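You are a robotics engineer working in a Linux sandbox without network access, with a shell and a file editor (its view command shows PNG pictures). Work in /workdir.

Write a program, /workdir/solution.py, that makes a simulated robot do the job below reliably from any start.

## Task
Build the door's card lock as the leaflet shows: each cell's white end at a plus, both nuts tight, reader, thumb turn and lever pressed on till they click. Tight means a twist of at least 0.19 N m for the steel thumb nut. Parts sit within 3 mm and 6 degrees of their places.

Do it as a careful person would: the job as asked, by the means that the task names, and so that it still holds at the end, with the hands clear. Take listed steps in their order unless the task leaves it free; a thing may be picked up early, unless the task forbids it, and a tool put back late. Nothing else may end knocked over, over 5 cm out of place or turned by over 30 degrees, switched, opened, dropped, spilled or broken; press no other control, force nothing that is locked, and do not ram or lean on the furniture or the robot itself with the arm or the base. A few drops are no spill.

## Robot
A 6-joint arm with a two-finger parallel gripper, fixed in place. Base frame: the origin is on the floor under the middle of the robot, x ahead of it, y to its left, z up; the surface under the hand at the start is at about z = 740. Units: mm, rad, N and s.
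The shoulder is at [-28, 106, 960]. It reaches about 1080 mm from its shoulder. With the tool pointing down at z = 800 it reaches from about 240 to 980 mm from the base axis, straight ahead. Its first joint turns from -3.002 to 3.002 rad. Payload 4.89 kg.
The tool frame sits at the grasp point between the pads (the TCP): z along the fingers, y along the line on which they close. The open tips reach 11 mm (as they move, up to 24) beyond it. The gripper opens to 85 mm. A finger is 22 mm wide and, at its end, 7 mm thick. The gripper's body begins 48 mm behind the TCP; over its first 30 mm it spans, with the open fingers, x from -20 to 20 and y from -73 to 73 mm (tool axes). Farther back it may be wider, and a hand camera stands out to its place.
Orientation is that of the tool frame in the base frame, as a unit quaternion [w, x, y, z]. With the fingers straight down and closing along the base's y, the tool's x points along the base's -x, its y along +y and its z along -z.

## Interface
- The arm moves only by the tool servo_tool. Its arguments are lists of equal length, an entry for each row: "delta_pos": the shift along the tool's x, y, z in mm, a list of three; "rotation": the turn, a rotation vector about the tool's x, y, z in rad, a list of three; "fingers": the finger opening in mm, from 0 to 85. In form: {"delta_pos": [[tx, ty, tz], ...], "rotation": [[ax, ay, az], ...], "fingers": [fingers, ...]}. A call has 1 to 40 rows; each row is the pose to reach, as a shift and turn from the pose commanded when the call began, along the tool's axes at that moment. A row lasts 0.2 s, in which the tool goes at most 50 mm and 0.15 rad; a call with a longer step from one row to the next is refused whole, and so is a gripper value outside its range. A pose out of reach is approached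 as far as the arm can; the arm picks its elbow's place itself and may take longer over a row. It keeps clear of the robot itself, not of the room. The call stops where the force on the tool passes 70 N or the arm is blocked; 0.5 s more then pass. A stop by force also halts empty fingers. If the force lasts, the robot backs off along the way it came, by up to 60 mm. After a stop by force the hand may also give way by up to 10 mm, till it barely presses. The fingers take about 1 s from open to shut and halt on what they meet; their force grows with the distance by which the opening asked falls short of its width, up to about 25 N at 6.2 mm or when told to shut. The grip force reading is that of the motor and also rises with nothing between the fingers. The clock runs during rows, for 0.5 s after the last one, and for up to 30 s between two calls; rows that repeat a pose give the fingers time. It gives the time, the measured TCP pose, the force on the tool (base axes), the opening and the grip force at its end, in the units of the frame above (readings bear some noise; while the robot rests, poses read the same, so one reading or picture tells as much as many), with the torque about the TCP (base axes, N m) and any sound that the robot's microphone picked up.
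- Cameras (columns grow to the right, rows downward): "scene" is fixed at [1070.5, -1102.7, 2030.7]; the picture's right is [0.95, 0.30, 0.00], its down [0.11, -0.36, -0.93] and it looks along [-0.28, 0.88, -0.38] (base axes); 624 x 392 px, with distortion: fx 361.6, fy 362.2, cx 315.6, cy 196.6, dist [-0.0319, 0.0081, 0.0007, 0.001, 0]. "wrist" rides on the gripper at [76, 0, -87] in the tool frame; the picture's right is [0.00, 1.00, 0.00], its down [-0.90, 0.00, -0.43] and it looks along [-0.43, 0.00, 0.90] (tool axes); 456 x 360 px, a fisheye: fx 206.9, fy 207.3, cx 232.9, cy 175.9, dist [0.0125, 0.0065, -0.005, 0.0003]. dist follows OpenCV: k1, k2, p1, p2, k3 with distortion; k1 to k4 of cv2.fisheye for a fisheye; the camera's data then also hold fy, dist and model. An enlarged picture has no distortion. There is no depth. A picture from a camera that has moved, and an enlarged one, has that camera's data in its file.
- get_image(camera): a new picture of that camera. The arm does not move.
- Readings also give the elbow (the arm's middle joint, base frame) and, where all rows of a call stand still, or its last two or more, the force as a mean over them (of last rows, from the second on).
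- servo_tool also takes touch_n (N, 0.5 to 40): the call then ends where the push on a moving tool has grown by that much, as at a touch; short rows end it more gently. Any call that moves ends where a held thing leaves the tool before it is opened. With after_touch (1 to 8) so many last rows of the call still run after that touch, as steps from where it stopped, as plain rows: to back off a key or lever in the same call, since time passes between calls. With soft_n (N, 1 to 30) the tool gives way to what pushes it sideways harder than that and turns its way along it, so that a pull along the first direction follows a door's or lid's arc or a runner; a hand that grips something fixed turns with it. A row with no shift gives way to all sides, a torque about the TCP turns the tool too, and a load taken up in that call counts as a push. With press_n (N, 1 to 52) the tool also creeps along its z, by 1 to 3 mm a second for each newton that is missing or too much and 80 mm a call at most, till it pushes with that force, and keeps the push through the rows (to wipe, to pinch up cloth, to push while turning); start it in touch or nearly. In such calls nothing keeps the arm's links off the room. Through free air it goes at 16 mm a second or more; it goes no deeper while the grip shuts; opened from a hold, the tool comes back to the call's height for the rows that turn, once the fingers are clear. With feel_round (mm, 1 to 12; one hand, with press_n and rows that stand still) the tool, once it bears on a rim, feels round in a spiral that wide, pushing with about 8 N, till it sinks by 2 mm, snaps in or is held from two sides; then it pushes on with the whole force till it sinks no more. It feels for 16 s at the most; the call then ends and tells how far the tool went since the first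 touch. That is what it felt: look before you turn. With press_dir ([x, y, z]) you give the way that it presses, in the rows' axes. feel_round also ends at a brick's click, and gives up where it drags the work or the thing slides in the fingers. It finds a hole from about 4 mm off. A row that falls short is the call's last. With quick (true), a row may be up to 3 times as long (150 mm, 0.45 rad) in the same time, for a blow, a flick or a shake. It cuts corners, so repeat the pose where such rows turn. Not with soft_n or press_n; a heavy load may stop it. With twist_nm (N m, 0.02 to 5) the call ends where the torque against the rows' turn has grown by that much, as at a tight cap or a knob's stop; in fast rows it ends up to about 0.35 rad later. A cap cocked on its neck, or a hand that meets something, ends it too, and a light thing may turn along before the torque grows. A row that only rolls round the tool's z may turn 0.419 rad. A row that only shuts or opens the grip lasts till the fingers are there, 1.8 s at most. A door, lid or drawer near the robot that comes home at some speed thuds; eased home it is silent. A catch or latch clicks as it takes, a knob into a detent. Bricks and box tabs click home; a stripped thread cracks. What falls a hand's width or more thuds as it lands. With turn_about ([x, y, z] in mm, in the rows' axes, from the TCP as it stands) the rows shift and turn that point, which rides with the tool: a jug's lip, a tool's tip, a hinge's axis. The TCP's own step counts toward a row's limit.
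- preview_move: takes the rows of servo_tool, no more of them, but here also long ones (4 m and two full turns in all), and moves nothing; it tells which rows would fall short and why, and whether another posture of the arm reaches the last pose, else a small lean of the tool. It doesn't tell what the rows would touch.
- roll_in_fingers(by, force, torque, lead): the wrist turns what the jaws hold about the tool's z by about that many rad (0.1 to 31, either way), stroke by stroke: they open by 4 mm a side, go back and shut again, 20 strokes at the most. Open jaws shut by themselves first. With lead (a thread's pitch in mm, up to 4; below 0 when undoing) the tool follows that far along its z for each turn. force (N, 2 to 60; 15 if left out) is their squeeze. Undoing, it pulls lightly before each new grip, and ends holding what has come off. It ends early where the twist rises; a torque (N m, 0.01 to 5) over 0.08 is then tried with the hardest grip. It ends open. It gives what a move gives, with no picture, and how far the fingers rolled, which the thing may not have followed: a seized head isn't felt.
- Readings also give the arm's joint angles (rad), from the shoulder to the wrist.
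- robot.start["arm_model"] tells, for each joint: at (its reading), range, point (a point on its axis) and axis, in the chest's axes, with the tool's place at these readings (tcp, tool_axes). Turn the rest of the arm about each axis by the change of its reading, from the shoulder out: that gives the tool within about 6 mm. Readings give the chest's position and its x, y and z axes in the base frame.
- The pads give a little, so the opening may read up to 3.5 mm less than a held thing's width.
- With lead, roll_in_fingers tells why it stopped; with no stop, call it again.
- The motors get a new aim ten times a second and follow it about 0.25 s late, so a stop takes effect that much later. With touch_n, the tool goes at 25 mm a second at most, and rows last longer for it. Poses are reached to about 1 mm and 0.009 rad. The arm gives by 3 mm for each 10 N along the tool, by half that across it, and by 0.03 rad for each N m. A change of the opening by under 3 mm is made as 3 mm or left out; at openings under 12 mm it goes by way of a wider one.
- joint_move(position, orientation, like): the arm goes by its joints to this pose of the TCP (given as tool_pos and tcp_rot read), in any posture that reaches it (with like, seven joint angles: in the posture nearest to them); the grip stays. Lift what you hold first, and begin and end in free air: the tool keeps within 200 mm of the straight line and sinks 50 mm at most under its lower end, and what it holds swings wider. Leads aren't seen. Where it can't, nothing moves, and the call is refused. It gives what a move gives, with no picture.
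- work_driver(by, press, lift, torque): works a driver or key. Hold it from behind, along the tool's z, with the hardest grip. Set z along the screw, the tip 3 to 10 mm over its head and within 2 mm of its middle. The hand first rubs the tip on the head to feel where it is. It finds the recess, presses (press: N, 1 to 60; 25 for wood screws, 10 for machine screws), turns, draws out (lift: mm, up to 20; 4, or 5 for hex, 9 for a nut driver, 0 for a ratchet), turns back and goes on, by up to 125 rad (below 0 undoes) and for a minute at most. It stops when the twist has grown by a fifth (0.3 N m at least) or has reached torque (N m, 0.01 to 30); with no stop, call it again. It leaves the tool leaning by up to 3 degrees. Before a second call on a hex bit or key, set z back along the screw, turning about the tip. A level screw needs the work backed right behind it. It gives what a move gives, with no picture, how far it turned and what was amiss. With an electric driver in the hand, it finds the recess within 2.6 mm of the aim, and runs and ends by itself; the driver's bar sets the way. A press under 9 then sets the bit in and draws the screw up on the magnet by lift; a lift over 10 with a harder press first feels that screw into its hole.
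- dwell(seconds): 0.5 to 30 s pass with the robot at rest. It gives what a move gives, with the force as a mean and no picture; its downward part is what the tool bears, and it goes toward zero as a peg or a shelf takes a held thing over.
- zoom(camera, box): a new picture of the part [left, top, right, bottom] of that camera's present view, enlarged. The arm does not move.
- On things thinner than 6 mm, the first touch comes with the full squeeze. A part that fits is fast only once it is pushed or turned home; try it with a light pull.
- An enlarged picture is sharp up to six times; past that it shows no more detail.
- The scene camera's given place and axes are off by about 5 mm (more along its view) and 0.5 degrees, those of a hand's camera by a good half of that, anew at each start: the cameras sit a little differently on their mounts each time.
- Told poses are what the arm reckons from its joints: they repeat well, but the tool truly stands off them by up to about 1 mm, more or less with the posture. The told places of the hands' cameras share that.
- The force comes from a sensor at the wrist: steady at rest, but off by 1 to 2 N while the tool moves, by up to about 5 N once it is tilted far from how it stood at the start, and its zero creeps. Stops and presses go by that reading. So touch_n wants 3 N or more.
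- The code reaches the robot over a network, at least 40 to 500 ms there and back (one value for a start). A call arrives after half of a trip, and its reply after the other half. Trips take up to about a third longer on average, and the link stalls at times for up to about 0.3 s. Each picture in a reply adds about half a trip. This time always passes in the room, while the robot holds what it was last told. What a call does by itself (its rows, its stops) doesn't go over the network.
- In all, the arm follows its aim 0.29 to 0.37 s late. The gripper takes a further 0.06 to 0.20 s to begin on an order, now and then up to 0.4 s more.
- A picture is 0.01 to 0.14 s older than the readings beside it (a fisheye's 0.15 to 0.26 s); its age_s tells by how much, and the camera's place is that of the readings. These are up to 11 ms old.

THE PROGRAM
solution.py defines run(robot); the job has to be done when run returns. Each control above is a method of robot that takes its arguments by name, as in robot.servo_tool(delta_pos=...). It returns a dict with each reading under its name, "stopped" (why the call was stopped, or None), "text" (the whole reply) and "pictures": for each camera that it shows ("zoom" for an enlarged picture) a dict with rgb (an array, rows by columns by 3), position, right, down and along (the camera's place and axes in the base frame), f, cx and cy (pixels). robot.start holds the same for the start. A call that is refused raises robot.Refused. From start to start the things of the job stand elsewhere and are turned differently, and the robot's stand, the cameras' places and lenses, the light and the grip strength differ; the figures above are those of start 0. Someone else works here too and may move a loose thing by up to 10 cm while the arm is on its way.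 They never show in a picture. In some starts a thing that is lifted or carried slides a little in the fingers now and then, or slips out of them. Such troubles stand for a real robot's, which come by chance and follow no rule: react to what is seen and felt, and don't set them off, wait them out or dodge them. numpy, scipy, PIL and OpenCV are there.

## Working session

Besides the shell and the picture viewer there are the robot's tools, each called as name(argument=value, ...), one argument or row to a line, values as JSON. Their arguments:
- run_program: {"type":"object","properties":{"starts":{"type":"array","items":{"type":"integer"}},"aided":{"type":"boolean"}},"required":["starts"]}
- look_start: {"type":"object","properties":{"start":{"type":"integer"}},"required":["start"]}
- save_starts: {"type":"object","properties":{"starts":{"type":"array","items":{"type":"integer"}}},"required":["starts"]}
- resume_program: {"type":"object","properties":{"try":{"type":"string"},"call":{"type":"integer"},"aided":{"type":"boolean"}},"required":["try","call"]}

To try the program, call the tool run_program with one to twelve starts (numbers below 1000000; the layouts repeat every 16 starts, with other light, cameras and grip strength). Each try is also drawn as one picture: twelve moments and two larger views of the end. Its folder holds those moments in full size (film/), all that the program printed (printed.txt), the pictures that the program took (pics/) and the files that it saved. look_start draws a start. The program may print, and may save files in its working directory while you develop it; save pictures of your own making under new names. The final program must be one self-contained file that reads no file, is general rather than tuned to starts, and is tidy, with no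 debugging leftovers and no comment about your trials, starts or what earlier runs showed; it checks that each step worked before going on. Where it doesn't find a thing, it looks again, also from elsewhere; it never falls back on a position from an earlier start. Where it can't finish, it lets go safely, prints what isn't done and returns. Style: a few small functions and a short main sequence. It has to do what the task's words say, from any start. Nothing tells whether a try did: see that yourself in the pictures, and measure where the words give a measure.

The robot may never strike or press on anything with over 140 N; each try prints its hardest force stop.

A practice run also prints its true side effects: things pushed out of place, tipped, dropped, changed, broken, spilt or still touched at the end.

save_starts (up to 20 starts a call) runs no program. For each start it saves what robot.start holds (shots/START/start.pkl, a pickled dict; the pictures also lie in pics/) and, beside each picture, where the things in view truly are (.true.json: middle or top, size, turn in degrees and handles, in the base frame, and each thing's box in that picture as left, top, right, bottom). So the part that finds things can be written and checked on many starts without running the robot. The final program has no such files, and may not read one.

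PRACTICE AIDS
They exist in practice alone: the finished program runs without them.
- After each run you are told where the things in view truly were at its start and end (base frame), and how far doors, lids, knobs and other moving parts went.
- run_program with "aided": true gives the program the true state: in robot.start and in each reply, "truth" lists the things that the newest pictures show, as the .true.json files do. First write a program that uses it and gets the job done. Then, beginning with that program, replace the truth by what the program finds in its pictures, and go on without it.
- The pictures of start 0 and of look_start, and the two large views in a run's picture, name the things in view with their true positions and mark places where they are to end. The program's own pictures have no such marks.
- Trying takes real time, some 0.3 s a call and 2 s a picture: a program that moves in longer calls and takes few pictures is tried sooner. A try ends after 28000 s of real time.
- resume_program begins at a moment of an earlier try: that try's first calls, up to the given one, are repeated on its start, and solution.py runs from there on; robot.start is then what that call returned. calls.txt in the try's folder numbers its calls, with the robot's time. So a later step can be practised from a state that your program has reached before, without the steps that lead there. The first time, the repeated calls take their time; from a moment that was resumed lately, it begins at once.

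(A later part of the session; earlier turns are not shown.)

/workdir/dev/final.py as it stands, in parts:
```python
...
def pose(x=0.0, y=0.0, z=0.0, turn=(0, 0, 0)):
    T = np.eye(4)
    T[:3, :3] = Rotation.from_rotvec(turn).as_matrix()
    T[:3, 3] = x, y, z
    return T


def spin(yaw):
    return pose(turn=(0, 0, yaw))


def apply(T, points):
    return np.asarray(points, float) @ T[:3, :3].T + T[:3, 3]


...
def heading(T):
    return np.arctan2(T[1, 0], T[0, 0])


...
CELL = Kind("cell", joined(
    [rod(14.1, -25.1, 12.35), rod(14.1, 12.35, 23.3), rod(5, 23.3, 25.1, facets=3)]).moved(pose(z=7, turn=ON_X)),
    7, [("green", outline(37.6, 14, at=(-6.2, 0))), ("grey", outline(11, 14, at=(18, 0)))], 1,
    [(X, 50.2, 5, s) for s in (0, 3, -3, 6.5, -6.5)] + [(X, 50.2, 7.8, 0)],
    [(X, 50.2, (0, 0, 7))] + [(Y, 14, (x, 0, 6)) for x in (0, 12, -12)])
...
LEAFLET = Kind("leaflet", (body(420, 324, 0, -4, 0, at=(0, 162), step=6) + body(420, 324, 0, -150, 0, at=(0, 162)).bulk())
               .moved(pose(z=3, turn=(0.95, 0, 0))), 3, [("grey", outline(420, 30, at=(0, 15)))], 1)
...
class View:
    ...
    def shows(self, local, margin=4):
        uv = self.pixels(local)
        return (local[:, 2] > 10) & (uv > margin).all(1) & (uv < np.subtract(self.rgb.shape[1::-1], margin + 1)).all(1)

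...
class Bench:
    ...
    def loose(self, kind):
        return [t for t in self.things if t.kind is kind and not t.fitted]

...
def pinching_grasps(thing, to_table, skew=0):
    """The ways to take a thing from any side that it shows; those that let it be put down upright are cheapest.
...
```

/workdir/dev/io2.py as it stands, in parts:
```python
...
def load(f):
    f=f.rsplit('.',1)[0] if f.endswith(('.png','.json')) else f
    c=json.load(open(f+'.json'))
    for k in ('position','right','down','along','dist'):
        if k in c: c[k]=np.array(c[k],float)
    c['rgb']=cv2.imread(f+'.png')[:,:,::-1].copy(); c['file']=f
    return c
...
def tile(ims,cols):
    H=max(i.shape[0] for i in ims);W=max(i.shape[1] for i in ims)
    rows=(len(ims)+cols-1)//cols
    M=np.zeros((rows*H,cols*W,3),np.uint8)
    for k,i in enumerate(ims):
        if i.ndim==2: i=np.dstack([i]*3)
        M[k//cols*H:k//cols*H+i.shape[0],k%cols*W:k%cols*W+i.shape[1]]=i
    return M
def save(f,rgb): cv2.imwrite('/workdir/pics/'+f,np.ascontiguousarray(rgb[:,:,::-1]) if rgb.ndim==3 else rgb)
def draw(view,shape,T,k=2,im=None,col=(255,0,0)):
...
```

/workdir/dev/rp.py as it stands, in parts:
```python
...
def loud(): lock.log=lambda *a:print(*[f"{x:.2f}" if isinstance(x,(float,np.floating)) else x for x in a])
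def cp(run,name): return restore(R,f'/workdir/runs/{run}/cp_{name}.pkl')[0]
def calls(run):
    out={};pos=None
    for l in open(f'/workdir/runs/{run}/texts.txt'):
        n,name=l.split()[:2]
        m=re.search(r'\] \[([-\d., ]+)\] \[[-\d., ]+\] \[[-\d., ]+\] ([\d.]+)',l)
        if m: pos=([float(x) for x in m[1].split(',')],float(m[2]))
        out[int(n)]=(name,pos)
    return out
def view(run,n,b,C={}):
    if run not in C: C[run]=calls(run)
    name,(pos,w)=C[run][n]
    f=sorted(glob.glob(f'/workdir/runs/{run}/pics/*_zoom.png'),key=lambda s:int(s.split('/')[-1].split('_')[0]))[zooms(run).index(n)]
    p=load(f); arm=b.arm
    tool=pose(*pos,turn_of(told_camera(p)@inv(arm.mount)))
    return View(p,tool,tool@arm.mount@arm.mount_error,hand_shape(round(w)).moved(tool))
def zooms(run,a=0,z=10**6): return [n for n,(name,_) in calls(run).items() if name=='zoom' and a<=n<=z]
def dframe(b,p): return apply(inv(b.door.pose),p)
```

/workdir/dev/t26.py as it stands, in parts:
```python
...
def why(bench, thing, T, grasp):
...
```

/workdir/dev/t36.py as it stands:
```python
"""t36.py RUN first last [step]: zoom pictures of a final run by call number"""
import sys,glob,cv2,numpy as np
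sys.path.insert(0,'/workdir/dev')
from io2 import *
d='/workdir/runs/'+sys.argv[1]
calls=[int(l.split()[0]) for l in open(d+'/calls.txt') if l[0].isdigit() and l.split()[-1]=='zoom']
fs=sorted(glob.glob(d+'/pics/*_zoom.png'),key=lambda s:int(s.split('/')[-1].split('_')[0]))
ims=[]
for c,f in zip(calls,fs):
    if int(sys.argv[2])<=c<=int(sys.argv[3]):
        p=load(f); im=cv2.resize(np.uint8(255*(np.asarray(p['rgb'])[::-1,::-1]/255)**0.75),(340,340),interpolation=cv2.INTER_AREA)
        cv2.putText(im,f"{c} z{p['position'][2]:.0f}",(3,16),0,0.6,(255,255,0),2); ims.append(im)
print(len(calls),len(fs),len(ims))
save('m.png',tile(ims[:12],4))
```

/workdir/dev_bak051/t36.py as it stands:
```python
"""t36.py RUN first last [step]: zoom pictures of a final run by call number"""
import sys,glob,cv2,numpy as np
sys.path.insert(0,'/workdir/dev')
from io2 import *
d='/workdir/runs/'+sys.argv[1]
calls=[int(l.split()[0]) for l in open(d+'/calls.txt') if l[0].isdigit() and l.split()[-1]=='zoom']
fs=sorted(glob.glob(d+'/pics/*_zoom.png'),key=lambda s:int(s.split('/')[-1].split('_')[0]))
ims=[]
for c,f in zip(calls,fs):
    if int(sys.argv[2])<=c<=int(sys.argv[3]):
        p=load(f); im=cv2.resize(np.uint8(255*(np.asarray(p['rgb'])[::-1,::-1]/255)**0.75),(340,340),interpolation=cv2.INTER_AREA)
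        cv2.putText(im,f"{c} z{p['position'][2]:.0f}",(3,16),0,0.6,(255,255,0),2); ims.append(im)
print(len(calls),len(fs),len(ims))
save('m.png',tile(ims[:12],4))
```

View /workdir/pics/m.png

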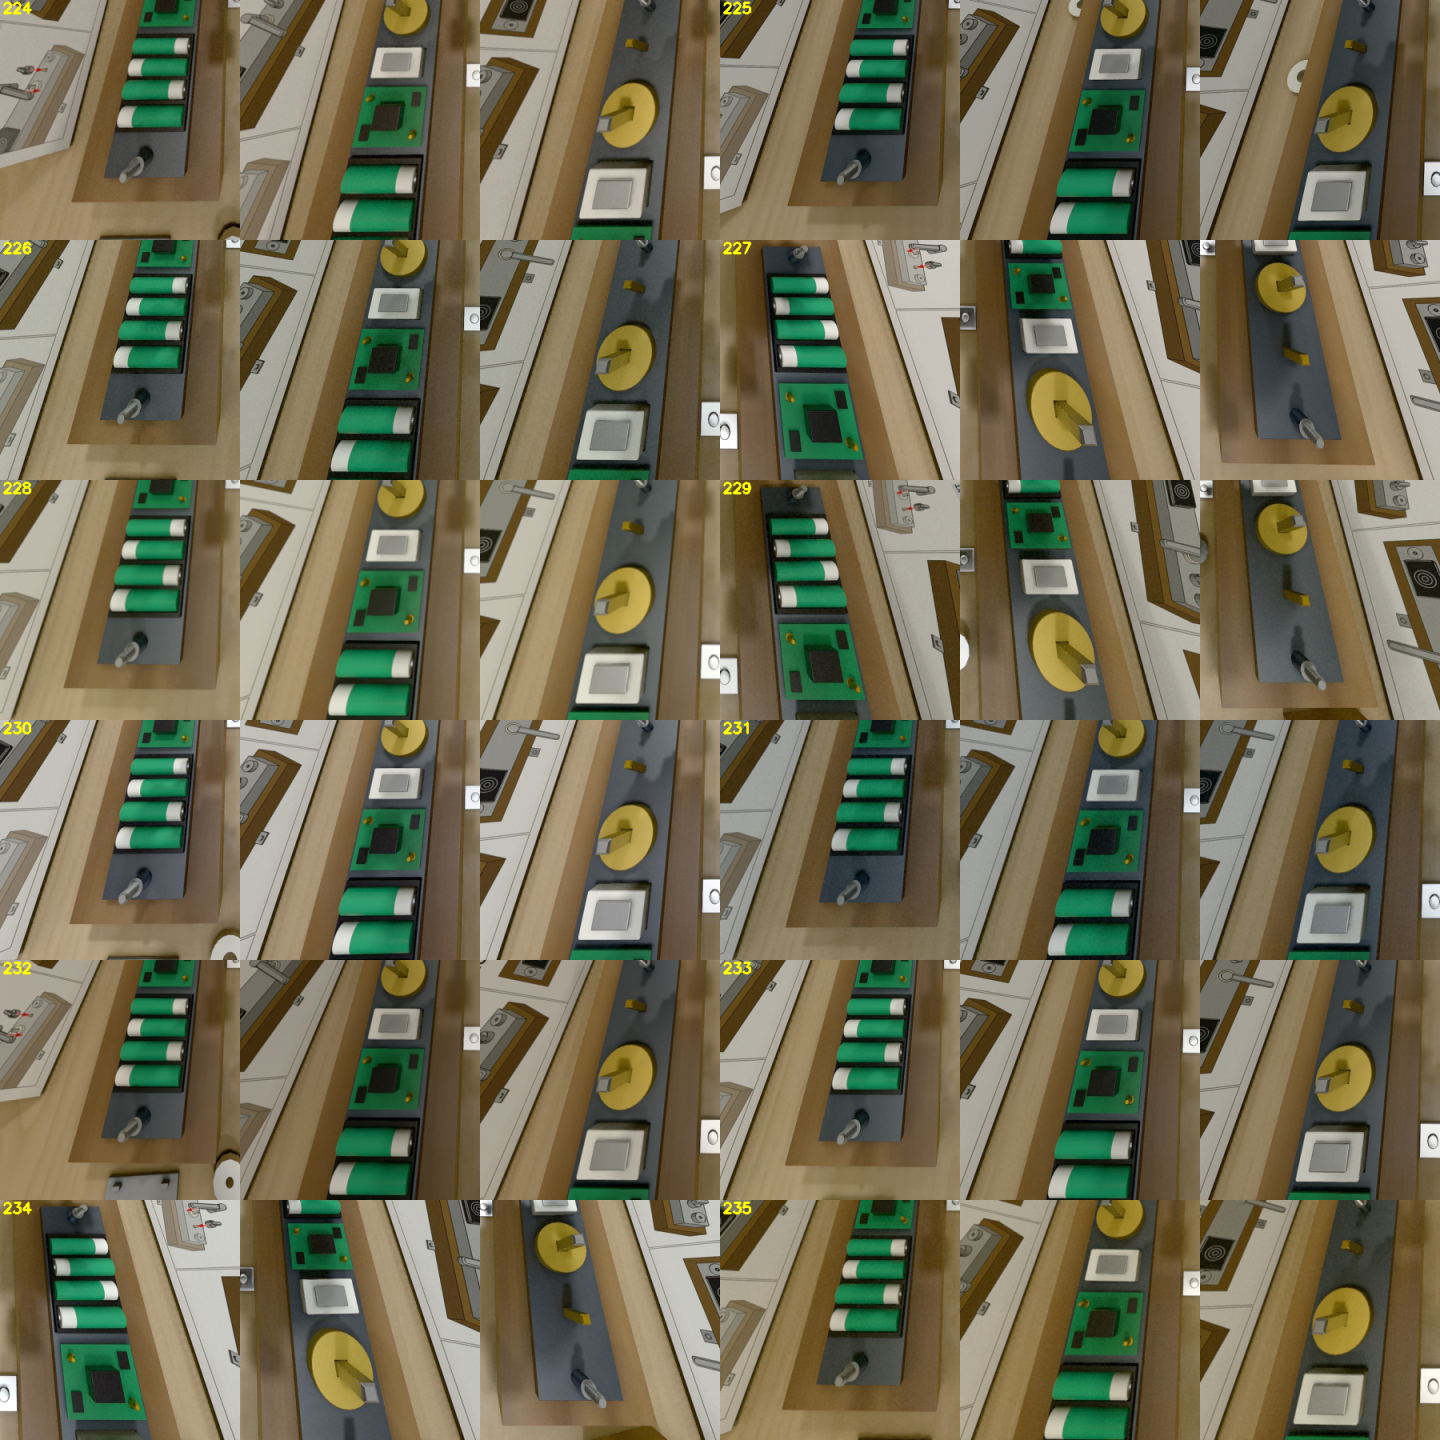

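run_program(
  starts=[236,237,238,239,240,241,242,243,244,245,246,247],
)

```text
start 236: the program ran to its end; ended at 1382 s after 418 calls; force stops 0; side effects: none; picture: runs/054_start236/film.png
truly, at the start (base frame, mm): spring cassette middle [851.0, 245.0, 746.0], turned -51.0 degrees; clutch motor middle [769.0, 212.0, 750.0], turned 154.0 degrees; circuit board middle [369.0, 578.0, 746.0], turned 122.0 degrees; cell holder middle [298.0, 677.0, 745.0], turned 109.0 degrees; green cell middle [461.0, 706.0, 751.0], turned 45.0 degrees; green cell middle [521.0, 716.0, 749.0], turned 39.0 degrees; lock cover middle [536.0, 302.0, 754.0], turned -48.0 degrees; nylon bush middle [630.0, 341.0, 744.0], turned -82.0 degrees; steel thumb nut middle [510.0, 443.0, 747.0], turned -12.0 degrees; steel thumb nut middle [564.0, 386.0, 747.0], turned 169.0 degrees; card reader middle [701.0, 96.0, 747.0], turned -41.0 degrees; thumb turn middle [684.0, 287.0, 754.0], turned -87.0 degrees; lever handle middle [932.0, 313.0, 791.0], turned -43.0 degrees; body wash bottle middle [930.0, 95.0, 804.0], turned -44.0 degrees; black name tab middle [905.0, -64.0, 759.0], turned -45.0 degrees
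truly, at the end (base frame, mm): lock cover middle [640.0, 512.0, 795.0], turned -45.0 degrees; nylon bush middle [679.0, 473.0, 813.0], turned -128.0 degrees; steel thumb nut middle [743.0, 409.0, 816.0], turned 12.0 degrees; steel thumb nut middle [537.0, 616.0, 816.0], turned -161.0 degrees; card reader middle [575.0, 578.0, 813.0], turned -45.0 degrees; thumb turn middle [715.0, 438.0, 823.0], turned -45.0 degrees; lever handle middle [643.0, 437.0, 839.0], turned -45.0 degrees; leaflet middle [783.0, 662.0, 873.0], turned -44.0 degrees; spindle block middle [907.0, 351.0, 767.0], turned -43.0 degrees; cell rest middle [449.0, 718.0, 744.0], turned -45.0 degrees
The lock is built.

start 237: the program ran to its end; ended at 1303 s after 416 calls; force stops 0; side effects: none; picture: runs/054_start237/film.png
truly, at the start (base frame, mm): long spindle middle [804.0, -247.0, 783.0], turned -82.0 degrees; spring cassette middle [633.0, -251.0, 746.0], turned 90.0 degrees; clutch motor middle [556.0, -260.0, 750.0], turned 169.0 degrees; circuit board middle [617.0, 362.0, 746.0], turned 176.0 degrees; cell holder middle [535.0, 211.0, 745.0], turned 159.0 degrees; green cell middle [630.0, 243.0, 747.0], turned 57.0 degrees; green cell middle [806.0, 265.0, 751.0], turned 11.0 degrees; green cell middle [724.0, 217.0, 747.0], turned 125.0 degrees; green cell middle [868.0, 208.0, 749.0], turned 155.0 degrees; lock cover middle [548.0, -46.0, 754.0], turned -82.0 degrees; steel thumb nut middle [667.0, 115.0, 747.0], turned -72.0 degrees; steel thumb nut middle [647.0, -63.0, 747.0], turned 93.0 degrees; card reader middle [587.0, -355.0, 747.0], turned -157.0 degrees; thumb turn middle [684.0, -121.0, 754.0], turned 42.0 degrees; lever handle middle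 [765.0, -342.0, 791.0], turned -82.0 degrees; body wash bottle middle [675.0, -540.0, 804.0], turned -89.0 degrees
truly, at the end (base frame, mm): lock cover middle [765.0, -39.0, 795.0], turned -90.0 degrees; nylon bush middle [765.0, -96.0, 813.0], turned 128.0 degrees; steel thumb nut middle [765.0, -186.0, 816.0], turned -93.0 degrees; steel thumb nut middle [765.0, 106.0, 816.0], turned 116.0 degrees; card reader middle [765.0, 53.0, 813.0], turned 90.0 degrees; thumb turn middle [765.0, -146.0, 823.0], turned 90.0 degrees; lever handle middle [714.0, -96.0, 839.0], turned -90.0 degrees; leaflet middle [974.0, -40.0, 873.0], turned -90.0 degrees; spindle block middle [769.0, -297.0, 767.0], turned -82.0 degrees; cell rest middle [809.0, 248.0, 744.0], turned -80.0 degrees
The lock is built.

start 238: the program ran to its end; ended at 1576 s after 463 calls; force stops 0; side effects: none; picture: runs/054_start238/film.png
truly, at the start (base frame, mm): spring cassette middle [766.0, 173.0, 746.0], turned 63.0 degrees; clutch motor middle [877.0, 126.0, 750.0], turned 113.0 degrees; circuit board middle [466.0, 640.0, 746.0], turned -18.0 degrees; cell holder middle [374.0, 562.0, 745.0], turned 0.0 degrees; green cell middle [625.0, 838.0, 747.0], turned 11.0 degrees; green cell middle [508.0, 730.0, 751.0], turned 45.0 degrees; green cell middle [511.0, 566.0, 747.0], turned -41.0 degrees; green cell middle [634.0, 751.0, 747.0], turned 25.0 degrees; lock cover middle [536.0, 371.0, 754.0], turned -46.0 degrees; nylon bush middle [673.0, 206.0, 744.0], turned 135.0 degrees; steel thumb nut middle [487.0, 516.0, 747.0], turned -54.0 degrees; steel thumb nut middle [551.0, 479.0, 747.0], turned 66.0 degrees; card reader middle [806.0, 57.0, 747.0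], turned 173.0 degrees; thumb turn middle [668.0, 369.0, 754.0], turned -114.0 degrees; lever handle middle [887.0, 220.0, 791.0], turned -40.0 degrees
truly, at the end (base frame, mm): lock cover middle [711.0, 513.0, 795.0], turned -45.0 degrees; nylon bush middle [751.0, 473.0, 813.0], turned 97.0 degrees; steel thumb nut middle [607.0, 616.0, 816.0], turned -49.0 degrees; steel thumb nut middle [814.0, 409.0, 816.0], turned 71.0 degrees; card reader middle [646.0, 578.0, 813.0], turned 135.0 degrees; thumb turn middle [786.0, 438.0, 823.0], turned 135.0 degrees; lever handle middle [714.0, 437.0, 839.0], turned -45.0 degrees; leaflet middle [892.0, 643.0, 873.0], turned -45.0 degrees; spindle block middle [860.0, 256.0, 767.0], turned -40.0 degrees; cell rest middle [520.0, 718.0, 744.0], turned -45.0 degrees
The lock is built.

start 239: the program ran to its end; ended at 1507 s after 437 calls; force stops 0; side effects: none; picture: runs/054_start239/film.png
truly, at the start (base frame, mm): long spindle middle [757.0, 251.0, 783.0], turned -58.0 degrees; spring cassette middle [795.0, 69.0, 746.0], turned -60.0 degrees; clutch motor middle [522.0, 136.0, 750.0], turned -143.0 degrees; circuit board middle [196.0, 480.0, 746.0], turned -92.0 degrees; cell holder middle [337.0, 739.0, 745.0], turned 12.0 degrees; green cell middle [324.0, 556.0, 747.0], turned 59.0 degrees; green cell middle [282.0, 607.0, 747.0], turned -124.0 degrees; green cell middle [438.0, 594.0, 751.0], turned 44.0 degrees; green cell middle [503.0, 710.0, 747.0], turned -126.0 degrees; lock cover middle [397.0, 314.0, 754.0], turned -43.0 degrees; nylon bush middle [571.0, 275.0, 744.0], turned -12.0 degrees; steel thumb nut middle [364.0, 482.0, 747.0], turned -161.0 degrees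; steel thumb nut middle [476.0, 414.0, 747.0], turned 88.0 degrees; card reader middle [672.0, 60.0, 747.0], turned 126.0 degrees; thumb turn middle [561.0, 198.0, 754.0], turned -165.0 degrees; lever handle middle [760.0, 148.0, 791.0], turned -58.0 degrees
truly, at the end (base frame, mm): lock cover middle [604.0, 407.0, 795.0], turned -45.0 degrees; nylon bush middle [645.0, 367.0, 813.0], turned -58.0 degrees; steel thumb nut middle [501.0, 510.0, 816.0], turned -141.0 degrees; steel thumb nut middle [708.0, 303.0, 816.0], turned 9.0 degrees; card reader middle [539.0, 473.0, 813.0], turned 135.0 degrees; thumb turn middle [680.0, 332.0, 823.0], turned 135.0 degrees; lever handle middle [608.0, 331.0, 839.0], turned -45.0 degrees; leaflet middle [782.0, 502.0, 873.0], turned -47.0 degrees; spindle block middle [745.0, 191.0, 767.0], turned -58.0 degrees; cell rest middle [427.0, 607.0, 744.0], turned -46.0 degrees
The lock is built.

start 240: the program ran to its end; ended at 1587 s after 452 calls; force stops 0; side effects: none; picture: runs/054_start240/film.png
truly, at the start (base frame, mm): spring cassette middle [783.0, 263.0, 746.0], turned -88.0 degrees; clutch motor middle [646.0, 400.0, 750.0], turned -65.0 degrees; circuit board middle [236.0, 605.0, 746.0], turned -135.0 degrees; cell holder middle [282.0, 666.0, 745.0], turned 112.0 degrees; green cell middle [358.0, 904.0, 747.0], turned 16.0 degrees; green cell middle [354.0, 809.0, 747.0], turned 123.0 degrees; lock cover middle [437.0, 435.0, 754.0], turned -43.0 degrees; nylon bush middle [497.0, 591.0, 744.0], turned 138.0 degrees; steel thumb nut middle [438.0, 693.0, 747.0], turned -41.0 degrees; steel thumb nut middle [506.0, 524.0, 747.0], turned -12.0 degrees; card reader middle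 [698.0, 182.0, 747.0], turned -118.0 degrees; thumb turn middle [544.0, 440.0, 754.0], turned 69.0 degrees; lever handle middle [875.0, 339.0, 791.0], turned -40.0 degrees; zero button middle [166.0, 788.0, 751.0], turned -32.0 degrees; red service button middle [209.0, 831.0, 751.0], turned -43.0 degrees; one button middle [127.0, 827.0, 751.0], turned -49.0 degrees
truly, at the end (base frame, mm): lock cover middle [640.0, 583.0, 795.0], turned -45.0 degrees; nylon bush middle [678.0, 544.0, 813.0], turned 130.0 degrees; steel thumb nut middle [537.0, 687.0, 816.0], turned 10.0 degrees; steel thumb nut middle [743.0, 480.0, 816.0], turned 14.0 degrees; card reader middle [575.0, 648.0, 813.0], turned 135.0 degrees; thumb turn middle [715.0, 508.0, 823.0], turned -45.0 degrees; lever handle middle [643.0, 508.0, 839.0], turned -45.0 degrees; leaflet middle [819.0, 691.0, 873.0], turned -42.0 degrees; spindle block middle [848.0, 375.0, 767.0], turned -40.0 degrees; cell rest middle [454.0, 795.0, 744.0], turned -45.0 degrees
The lock is built.

start 241: the program ran to its end; ended at 1458 s after 502 calls; force stops 0; side effects: none; picture: runs/054_start241/film.png
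truly, at the start (base frame, mm): spring cassette middle [981.0, -300.0, 746.0], turned -25.0 degrees; clutch motor middle [595.0, -348.0, 750.0], turned -160.0 degrees; circuit board middle [618.0, 245.0, 746.0], turned 126.0 degrees; cell holder middle [747.0, 248.0, 745.0], turned -137.0 degrees; green cell middle [1075.0, 277.0, 747.0], turned -175.0 degrees; lock cover middle [636.0, -83.0, 754.0], turned -94.0 degrees; card reader middle [687.0, -332.0, 747.0], turned -126.0 degrees; thumb turn middle [735.0, -79.0, 754.0], turned -95.0 degrees; lever handle middle [832.0, -292.0, 791.0], turned -97.0 degrees
truly, at the end (base frame, mm): lock cover middle [865.0, 10.0, 795.0], turned -90.0 degrees; nylon bush middle [865.0, -45.0, 813.0], turned 22.0 degrees; steel thumb nut middle [865.0, -136.0, 816.0], turned 90.0 degrees; steel thumb nut middle [865.0, 156.0, 816.0], turned -126.0 degrees; card reader middle [865.0, 102.0, 813.0], turned 90.0 degrees; thumb turn middle [865.0, -96.0, 823.0], turned -90.0 degrees; lever handle middle [814.0, -46.0, 839.0], turned -90.0 degrees; leaflet middle [1082.0, -9.0, 873.0], turned -89.0 degrees; spindle block middle [847.0, -249.0, 767.0], turned -97.0 degrees; cell rest middle [862.0, 311.0, 744.0], turned -103.0 degrees
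cell: the cell is not in the fingers
The lock is built.

start 242: the program ran to its end; ended at 1058 s after 316 calls; force stops 0; side effects: none; picture: runs/054_start242/film.png
truly, at the start (base frame, mm): long spindle middle [867.0, 350.0, 783.0], turned -43.0 degrees; spring cassette middle [649.0, 207.0, 746.0], turned -5.0 degrees; clutch motor middle [987.0, 373.0, 750.0], turned 24.0 degrees; circuit board middle [341.0, 695.0, 746.0], turned 122.0 degrees; cell holder middle [421.0, 528.0, 745.0], turned 118.0 degrees; green cell middle [493.0, 789.0, 747.0], turned 73.0 degrees; green cell middle [529.0, 754.0, 747.0], turned 146.0 degrees; green cell middle [494.0, 600.0, 747.0], turned -26.0 degrees; green cell middle [564.0, 682.0, 747.0], turned -141.0 degrees; lock cover middle [479.0, 332.0, 754.0], turned -46.0 degrees; nylon bush middle [740.0, 227.0, 744.0], turned -11.0 degrees; steel thumb nut middle [460.0, 446.0, 747.0], turned 150.0 degrees; steel thumb nut middle [581.0, 436.0, 747.0], turned -99.0 degrees; card reader middle [776.0, 121.0, 747.0], turned 14.0 degrees; thumb turn middle [638.0, 329.0, 754.0], turned 69.0 degrees; lever handle middle [898.0, 252.0, 791.0], turned -43.0 degrees
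truly, at the end (base frame, mm): long spindle middle [715.0, 438.0, 797.0], turned -45.0 degrees; spring cassette middle [715.0, 438.0, 796.0], turned -45.0 degrees; clutch motor middle [684.0, 469.0, 793.0], turned -45.0 degrees; circuit board middle [655.0, 497.0, 799.0], turned -45.0 degrees; cell holder middle [610.0, 542.0, 788.0], turned -45.0 degrees; green cell middle [591.0, 561.0, 793.0], turned 45.0 degrees; green cell middle [631.0, 763.0, 747.0], turned 28.0 degrees; green cell middle [494.0, 600.0, 747.0], turned -26.0 degrees; green cell middle [564.0, 682.0, 747.0], turned -141.0 degrees; lock cover middle [479.0, 332.0, 754.0], turned -46.0 degrees; nylon bush middle [740.0, 227.0, 744.0], turned -11.0 degrees; steel thumb nut middle [460.0, 446.0, 747.0], turned 150.0 degrees; steel thumb nut middle [581.0, 436.0, 747.0], turned -99.0 degrees; card reader middle [776.0, 121.0, 747.0], turned 14.0 degrees; thumb turn middle [638.0, 329.0, 754.0], turned 69.0 degrees; lever handle middle [898.0, 252.0, 791.0], turned -43.0 degrees
cell: there is no way to take the cell
cell: there is no way to take the cell
cell: there is no way to take the cell
cell: there is no way to take the cell
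cell: there is no way to take the cell
cell: there is no way to take the cell
cell: there is no way to take the cell
cell: there is no way to take the cell
cell: there is no way to take the cell
cell: there is no way to take the cell
cell: there is no way to take the cell
cell: there is no way to take the cell
cell: there is no way to take the cell
cell: there is no way to take the cell
Stopped: the cell could not be fitted.
Not fitted: cell, cell, cell, lock cover, thumb nut, thumb nut, nylon bush, card reader, thumb turn, lever.

start 243: the program ran to its end; ended at 1415 s after 457 calls; force stops 0; side effects: none; picture: runs/054_start243/film.png
truly, at the start (base frame, mm): long spindle middle [913.0, 345.0, 783.0], turned -47.0 degrees; spring cassette middle [739.0, 221.0, 746.0], turned -10.0 degrees; clutch motor middle [654.0, 351.0, 750.0], turned -84.0 degrees; circuit board middle [365.0, 439.0, 746.0], turned 141.0 degrees; cell holder middle [392.0, 569.0, 745.0], turned 14.0 degrees; green cell middle [581.0, 828.0, 747.0], turned -76.0 degrees; green cell middle [421.0, 667.0, 747.0], turned 97.0 degrees; green cell middle [512.0, 783.0, 747.0], turned 83.0 degrees; green cell middle [567.0, 749.0, 747.0], turned -58.0 degrees; lock cover middle [543.0, 332.0, 754.0], turned -43.0 degrees; nylon bush middle [412.0, 348.0, 744.0], turned 69.0 degrees; steel thumb nut middle [509.0, 500.0, 747.0], turned -139.0 degrees; steel thumb nut middle [559.0, 461.0, 747.0], turned -104.0 degrees; card reader middle [684.0, 142.0, 747.0], turned 42.0 degrees; thumb turn middle [701.0, 291.0, 754.0], turned 50.0 degrees; lever handle middle [937.0, 245.0, 791.0], turned -47.0 degrees
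truly, at the end (base frame, mm): lock cover middle [676.0, 478.0, 795.0], turned -45.0 degrees; nylon bush middle [715.0, 438.0, 813.0], turned 49.0 degrees; steel thumb nut middle [572.0, 581.0, 816.0], turned -167.0 degrees; steel thumb nut middle [779.0, 374.0, 816.0], turned -138.0 degrees; card reader middle [611.0, 543.0, 813.0], turned -45.0 degrees; thumb turn middle [750.0, 402.0, 823.0], turned -45.0 degrees; lever handle middle [679.0, 402.0, 839.0], turned -45.0 degrees; spindle block middle [914.0, 284.0, 767.0], turned -47.0 degrees; leaflet middle [823.0, 625.0, 873.0], turned -45.0 degrees; body wash bottle middle [965.0, 60.0, 804.0], turned -44.0 degrees
cell: stopped in row 9: the held thing left the tool; the commanded pose is now the measured one
The lock is built.

start 244: the program ran to its end; ended at 1312 s after 430 calls; force stops 0; side effects: none; picture: runs/054_start244/film.png
truly, at the start (base frame, mm): long spindle middle [875.0, 405.0, 783.0], turned -38.0 degrees; spring cassette middle [623.0, 446.0, 746.0], turned 161.0 degrees; clutch motor middle [799.0, 259.0, 750.0], turned -82.0 degrees; circuit board middle [381.0, 574.0, 746.0], turned 116.0 degrees; cell holder middle [280.0, 631.0, 745.0], turned 136.0 degrees; green cell middle [494.0, 685.0, 751.0], turned 156.0 degrees; green cell middle [526.0, 770.0, 747.0], turned -114.0 degrees; lock cover middle [532.0, 412.0, 754.0], turned -44.0 degrees; nylon bush middle [545.0, 281.0, 744.0], turned -169.0 degrees; steel thumb nut middle [477.0, 569.0, 747.0], turned 51.0 degrees; steel thumb nut middle [518.0, 539.0, 747.0], turned 14.0 degrees; card reader middle [708.0, 199.0, 747.0], turned 49.0 degrees; thumb turn middle [722.0, 342.0, 754.0],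 turned 143.0 degrees; lever handle middle [913.0, 310.0, 791.0], turned -38.0 degrees
truly, at the end (base frame, mm): lock cover middle [676.0, 548.0, 795.0], turned -45.0 degrees; nylon bush middle [715.0, 508.0, 813.0], turned 144.0 degrees; steel thumb nut middle [572.0, 651.0, 816.0], turned 69.0 degrees; steel thumb nut middle [779.0, 445.0, 816.0], turned 41.0 degrees; card reader middle [611.0, 613.0, 813.0], turned -45.0 degrees; thumb turn middle [750.0, 473.0, 823.0], turned 135.0 degrees; lever handle middle [679.0, 472.0, 839.0], turned -45.0 degrees; leaflet middle [823.0, 696.0, 873.0], turned -45.0 degrees; spindle block middle [885.0, 345.0, 767.0], turned -38.0 degrees; cell rest middle [449.0, 722.0, 744.0], turned -42.0 degrees
The lock is built.

start 245: the program ran to its end; ended at 1507 s after 489 calls; force stops 0; side effects: none; picture: runs/054_start245/film.png
truly, at the start (base frame, mm): long spindle middle [845.0, 419.0, 783.0], turned -41.0 degrees; spring cassette middle [992.0, 403.0, 746.0], turned 98.0 degrees; clutch motor middle [692.0, 363.0, 750.0], turned 65.0 degrees; circuit board middle [472.0, 623.0, 746.0], turned 40.0 degrees; cell holder middle [581.0, 849.0, 745.0], turned 74.0 degrees; green cell middle [436.0, 903.0, 747.0], turned 139.0 degrees; green cell middle [472.0, 765.0, 751.0], turned 45.0 degrees; green cell middle [385.0, 606.0, 747.0], turned -105.0 degrees; green cell middle [552.0, 701.0, 747.0], turned 56.0 degrees; lock cover middle [498.0, 404.0, 754.0], turned -45.0 degrees; nylon bush middle [799.0, 252.0, 744.0], turned -48.0 degrees; steel thumb nut middle [530.0, 549.0, 747.0], turned -90.0 degrees; steel thumb nut middle [673.0, 443.0, 747.0], turned 32.0 degrees; card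 reader middle [736.0, 170.0, 747.0], turned 6.0 degrees; thumb turn middle [632.0, 395.0, 754.0], turned -89.0 degrees; lever handle middle [880.0, 323.0, 791.0], turned -41.0 degrees
truly, at the end (base frame, mm): lock cover middle [675.0, 549.0, 795.0], turned -45.0 degrees; nylon bush middle [715.0, 508.0, 813.0], turned -98.0 degrees; steel thumb nut middle [779.0, 445.0, 816.0], turned -114.0 degrees; steel thumb nut middle [572.0, 651.0, 816.0], turned -24.0 degrees; card reader middle [610.0, 614.0, 813.0], turned -45.0 degrees; thumb turn middle [750.0, 473.0, 823.0], turned 135.0 degrees; lever handle middle [679.0, 472.0, 839.0], turned -45.0 degrees; leaflet middle [813.0, 678.0, 873.0], turned -47.0 degrees; spindle block middle [853.0, 359.0, 767.0], turned -40.0 degrees; cell rest middle [484.0, 753.0, 744.0], turned -45.0 degrees
The lock is built.

start 246: the program ran to its end; ended at 1552 s after 466 calls; force stops 0; side effects: none; picture: runs/054_start246/film.png
truly, at the start (base frame, mm): spring cassette middle [109.0, -682.0, 746.0], turned -108.0 degrees; clutch motor middle [251.0, -844.0, 750.0], turned -125.0 degrees; circuit board middle [517.0, -186.0, 746.0], turned -123.0 degrees; cell holder middle [440.0, -297.0, 745.0], turned -176.0 degrees; green cell middle [759.0, -463.0, 747.0], turned -123.0 degrees; green cell middle [669.0, -502.0, 747.0], turned -146.0 degrees; green cell middle [636.0, -454.0, 747.0], turned -6.0 degrees; green cell middle [537.0, -417.0, 751.0], turned -45.0 degrees; lock cover middle [204.0, -414.0, 754.0], turned -128.0 degrees; nylon bush middle [477.0, -375.0, 744.0], turned -54.0 degrees; steel thumb nut middle [368.0, -393.0, 747.0], turned -158.0 degrees; steel thumb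 nut middle [282.0, -482.0, 747.0], turned 86.0 degrees; card reader middle [-24.0, -619.0, 747.0], turned 36.0 degrees; thumb turn middle [228.0, -542.0, 754.0], turned 131.0 degrees; lever handle middle [112.0, -801.0, 791.0], turned -122.0 degrees; red service button middle [619.0, -138.0, 751.0], turned -134.0 degrees
truly, at the end (base frame, mm): lock cover middle [371.0, -569.0, 795.0], turned -135.0 degrees; nylon bush middle [332.0, -609.0, 813.0], turned 178.0 degrees; steel thumb nut middle [268.0, -673.0, 816.0], turned -170.0 degrees; steel thumb nut middle [474.0, -466.0, 816.0], turned 102.0 degrees; card reader middle [436.0, -504.0, 813.0], turned -135.0 degrees; thumb turn middle [296.0, -644.0, 823.0], turned 45.0 degrees; lever handle middle [295.0, -573.0, 839.0], turned -135.0 degrees; leaflet middle [519.0, -717.0, 873.0], turned -135.0 degrees; spindle block middle [144.0, -769.0, 767.0], turned -122.0 degrees; cell rest middle [576.0, -378.0, 744.0], turned -135.0 degrees
clutch motor: the clutch motor is not where it was
The lock is built.

start 247: the program ran to its end; ended at 1434 s after 468 calls; force stops 0; side effects: none; picture: runs/054_start247/film.png
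truly, at the start (base frame, mm): long spindle middle [694.0, -337.0, 783.0], turned -81.0 degrees; short spindle middle [701.0, -379.0, 777.0], turned -81.0 degrees; spring cassette middle [530.0, -405.0, 746.0], turned 114.0 degrees; clutch motor middle [533.0, -283.0, 750.0], turned 72.0 degrees; circuit board middle [508.0, 255.0, 746.0], turned -172.0 degrees; cell holder middle [503.0, 151.0, 745.0], turned 75.0 degrees; green cell middle [651.0, 199.0, 747.0], turned -55.0 degrees; green cell middle [809.0, 199.0, 747.0], turned 26.0 degrees; lock cover middle [495.0, -72.0, 754.0], turned -88.0 degrees; nylon bush middle [584.0, 144.0, 744.0], turned -75.0 degrees; steel thumb nut middle [628.0, 72.0, 747.0], turned 137.0 degrees; steel thumb nut middle [600.0, -125.0, 747.0], turned -66.0 degrees; card reader middle [448.0, -413.0, 747.0], turned -87.0 degrees; thumb turn middle [611.0, -253.0, 754.0], turned 83.0 degrees; lever handle middle [657.0, -432.0, 791.0], turned -81.0 degrees; spindle block middle [660.0, -387.0, 767.0], turned -81.0 degrees
truly, at the end (base frame, mm): lock cover middle [715.0, -91.0, 795.0], turned -90.0 degrees; nylon bush middle [715.0, -146.0, 813.0], turned -113.0 degrees; steel thumb nut middle [715.0, -236.0, 816.0], turned 79.0 degrees; steel thumb nut middle [715.0, 56.0, 816.0], turned -63.0 degrees; card reader middle [715.0, 1.0, 813.0], turned -90.0 degrees; thumb turn middle [715.0, -196.0, 823.0], turned -90.0 degrees; lever handle middle [664.0, -146.0, 839.0], turned -90.0 degrees; leaflet middle [924.0, -90.0, 873.0], turned -90.0 degrees; spindle block middle [661.0, -387.0, 767.0], turned -81.0 degrees; cell rest middle [724.0, 205.0, 744.0], turned -82.0 degrees
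The lock is built.
```

```bash
cd /workdir
python dev/t36.py 054_start242 225 275; sed -n 195,240p runs/054_start242/calls.txt | awk '{printf "%s:%s ",$1,$4}'
```

```text
108 108 19
195:zoom 196:servo_tool 197:zoom 198:servo_tool 199:zoom 200:servo_tool 201:zoom 202:servo_tool 203:zoom 204:servo_tool 205:zoom 206:servo_tool 207:zoom 208:servo_tool 209:servo_tool 210:servo_tool 211:zoom 212:servo_tool 213:zoom 214:servo_tool 215:servo_tool 216:servo_tool 217:servo_tool 218:zoom 219:servo_tool 220:servo_tool 221:servo_tool 222:zoom 223:servo_tool 224:zoom 225:servo_tool 226:zoom 227:servo_tool 228:servo_tool 229:servo_tool 230:zoom 231:servo_tool 232:zoom 233:servo_tool 234:zoom 235:servo_tool 236:servo_tool 237:servo_tool 238:zoom 239:servo_tool 240:zoom 
```

View /workdir/pics/m.png

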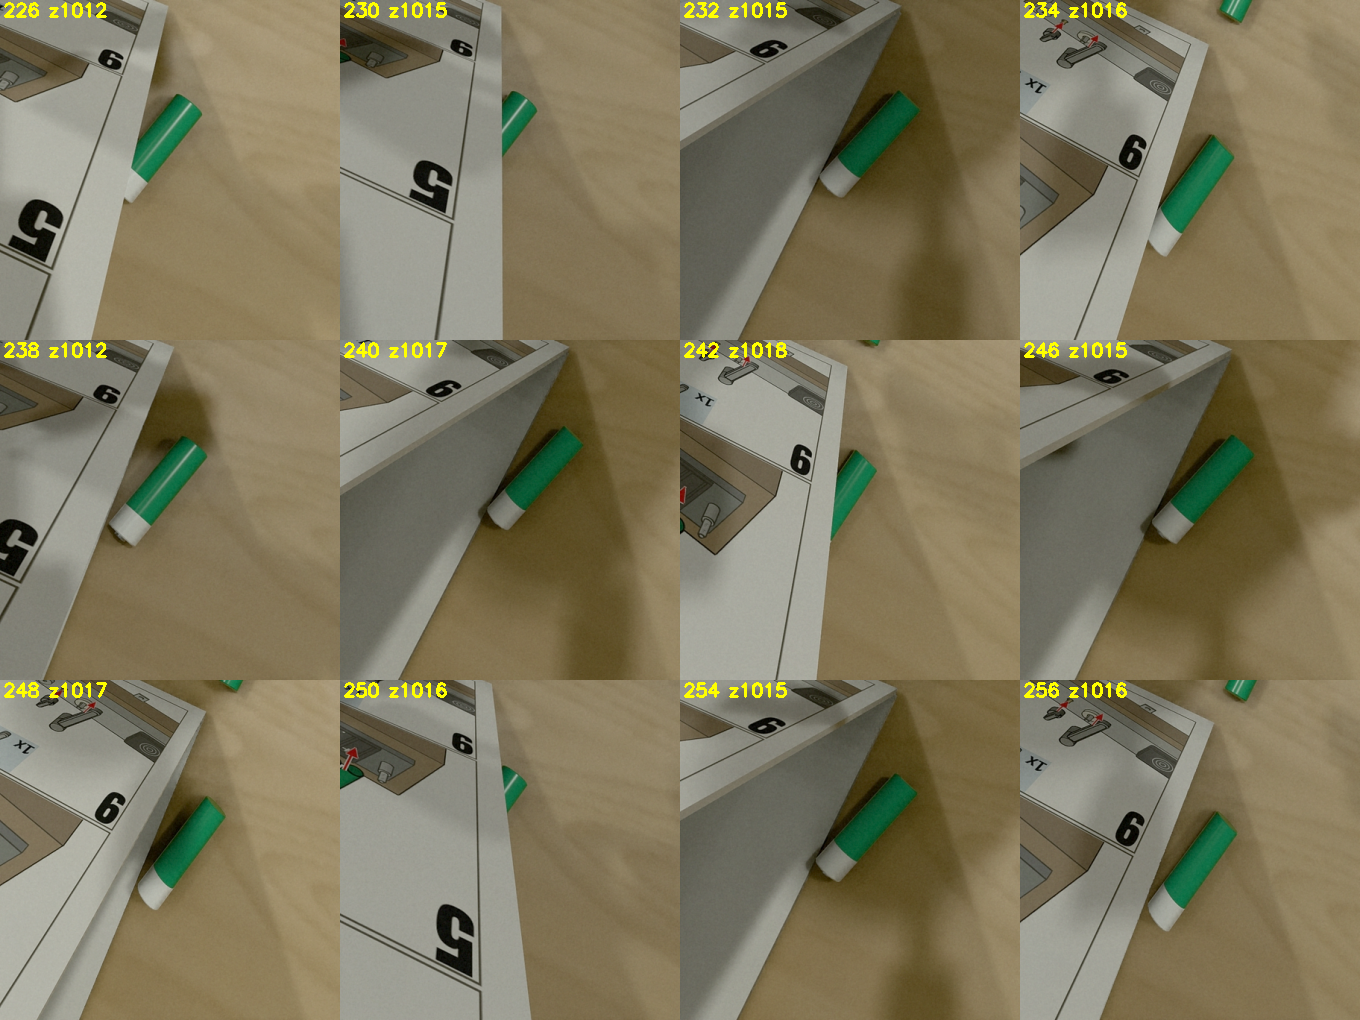

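```bash
cd /workdir/dev && for n in 34 50 66 82 18 2; do ls -d ../runs/0*_start$n/cp_7.pkl 2>/dev/null; done; cat > t52.py <<'E'
from rp import *
from t26 import why
import collections
loud()
for f in sorted(glob.glob('/workdir/runs/0[345]*_start*/cp_0.pkl')):
    run=f.split('/')[-2]
    if int(run.split('start')[1])%16==2 and int(run[:3])>=34:
        b=cp(run,0); L=b.loose(LEAFLET)[0]; print(run,L.middle,apply(L.pose,[0,162*np.cos(.95),0])[:2],np.degrees(heading(L.pose)),apply(inv(L.pose),[631,763,747]))
b=cp(run,7)
th=b.loose(CELL)[0]
for flip in (0,):
    th.pose=pose(631,763,740)@spin(np.radians(28)+flip)
    for skew in (0,0.18,-0.18,0.33,-0.33):
        G=pinching_grasps(th,True,skew)
        print(skew,len(G),collections.Counter(why(b,th,th.pose,g) for g in G))
E
python t52.py
```

```text
../runs/038_start66/cp_7.pkl
../runs/040_start82/cp_7.pkl
../runs/023_start2/cp_7.pkl
../runs/031_start2/cp_7.pkl
../runs/034_start2/cp_7.pkl
034_start2 [814.43 633.17 872.98] [813.65 631.78] -44.09927743120186 [-222.46   61.37    8.33]
038_start66 [813.41 632.81 872.51] [811.61 631.88] -44.05461839322881 [-221.01   62.86    6.95]
040_start82 [814.64 632.5  873.41] [813.18 631.34] -44.09427722651276 [-222.47   62.01    6.73]
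0 1632 Counter({'reach': 1071, 'table': 406, 'leaflet': 150, 'joints': 5})
0.18 1632 Counter({'reach': 1380, 'table': 189, 'leaflet': 63})
-0.18 1632 Counter({'reach': 1008, 'table': 458, 'leaflet': 144, 'joints': 22})
0.33 1632 Counter({'reach': 1378, 'table': 189, 'leaflet': 65})
-0.33 1632 Counter({'reach': 1016, 'table': 452, 'leaflet': 136, 'joints': 28})
```

```bash
cd /workdir && python - <<'E'
import json,glob
for f in sorted(glob.glob('shots/*/**/*.true.json',recursive=True))[:40:6]:
    d=json.load(open(f)); d=d if isinstance(d,list) else d.get('things',d)
    for t in d:
        if 'leaflet' in t['name']: print(f,{k:v for k,v in t.items() if k!='box'})
E
cd dev; cat > t53.py <<'E'
from rp import *
ims=[]
b=cp('040_start82',7); arm=b.arm; L=b.loose(LEAFLET)[0]
d='/workdir/runs/054_start242'
cs=[int(l.split()[0]) for l in open(d+'/calls.txt') if l[0].isdigit() and l.split()[-1]=='zoom']
fs=sorted(glob.glob(d+'/pics/*_zoom.png'),key=lambda s:int(s.split('/')[-1].split('_')[0]))
for z in zooms('040_start82')[8:16]:
    v=view('040_start82',z,b)
    if v.shows(apply(inv(v.camera),[L.middle]),-200)[0] and len(ims)<3 and dframe(b,v.camera[:3,3])[1]>0 and abs(dframe(b,v.camera[:3,3])[0])<400: ims.append(draw(v,LEAFLET.shape,L.pose,1))
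for T in [v for v in zooms('040_start82')[:0]]: pass
save('m.png',tile(ims,3))
E
python t53.py
```

```text
(no output)
```

View /workdir/pics/m.png

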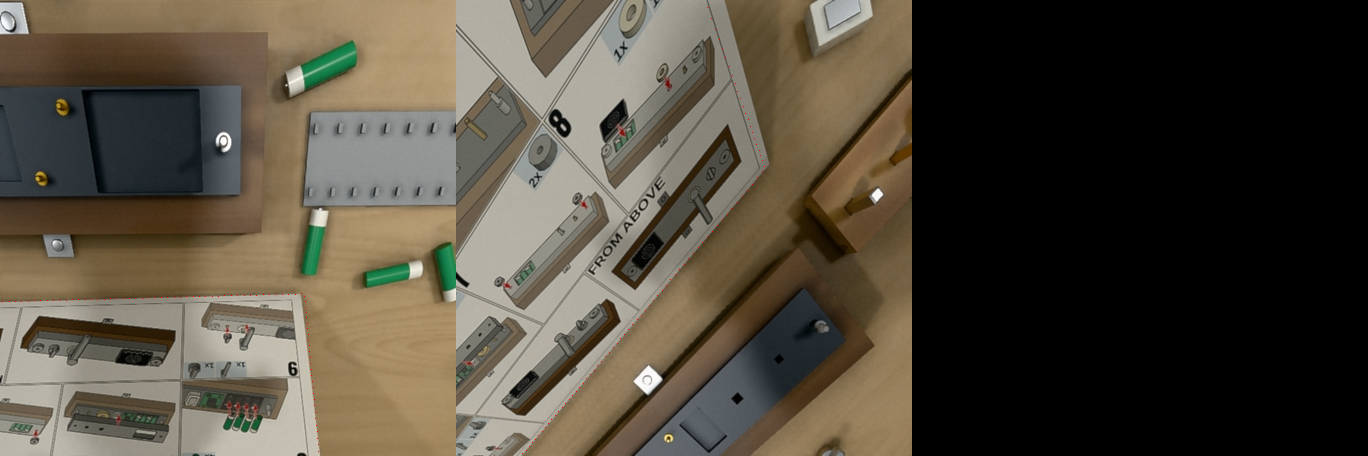

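```bash
cd /workdir && cmp solution.py final_053.py && wc -l solution.py && cat dev/t35.py && ls runs | tail -15
```

```text
1612 solution.py
import sys,glob,cv2,numpy as np
sys.path.insert(0,'/workdir/dev')
from io2 import *
rows=[]
for d in sorted(glob.glob(f'/workdir/runs/{sys.argv[1]}_start*'))[int(sys.argv[2]):int(sys.argv[3])]:
    calls=[l.split() for l in open(d+'/calls.txt') if l[0].isdigit()]
    fs=sorted(glob.glob(d+'/pics/*_zoom.png'),key=lambda s:int(s.split('/')[-1].split('_')[0]))
    P=[load(f) for f in fs]
    # the three audit views: same height, same direction, in a row
    ks=[k for k in range(20,len(P)-2) if np.ptp([P[k+j]['position'][2] for j in range(3)])<25 and np.ptp([P[k+j]['f'] for j in range(3)])<0.12*P[k]['f']
        and abs(np.linalg.norm(np.subtract(P[k]['position'],P[k+1]['position']))-92)<12 and abs(np.linalg.norm(np.subtract(P[k+1]['position'],P[k+2]['position']))-81)<12]
    k=ks[-1]
    ims=[cv2.resize(np.uint8(255*(np.asarray(P[k+j]['rgb'])[::-1,::-1]/255)**0.7),(300,300),interpolation=cv2.INTER_AREA) for j in range(3)]
    cv2.putText(ims[0],d.split('_start')[1],(3,16),0,0.6,(255,255,0),2); rows+=ims
    print(d,len(ks))
save('m.png',tile(rows,6))
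053_start233
053_start234
053_start235
054_start236
054_start237
054_start238
054_start239
054_start240
054_start241
054_start242
054_start243
054_start244
054_start245
054_start246
054_start247
```

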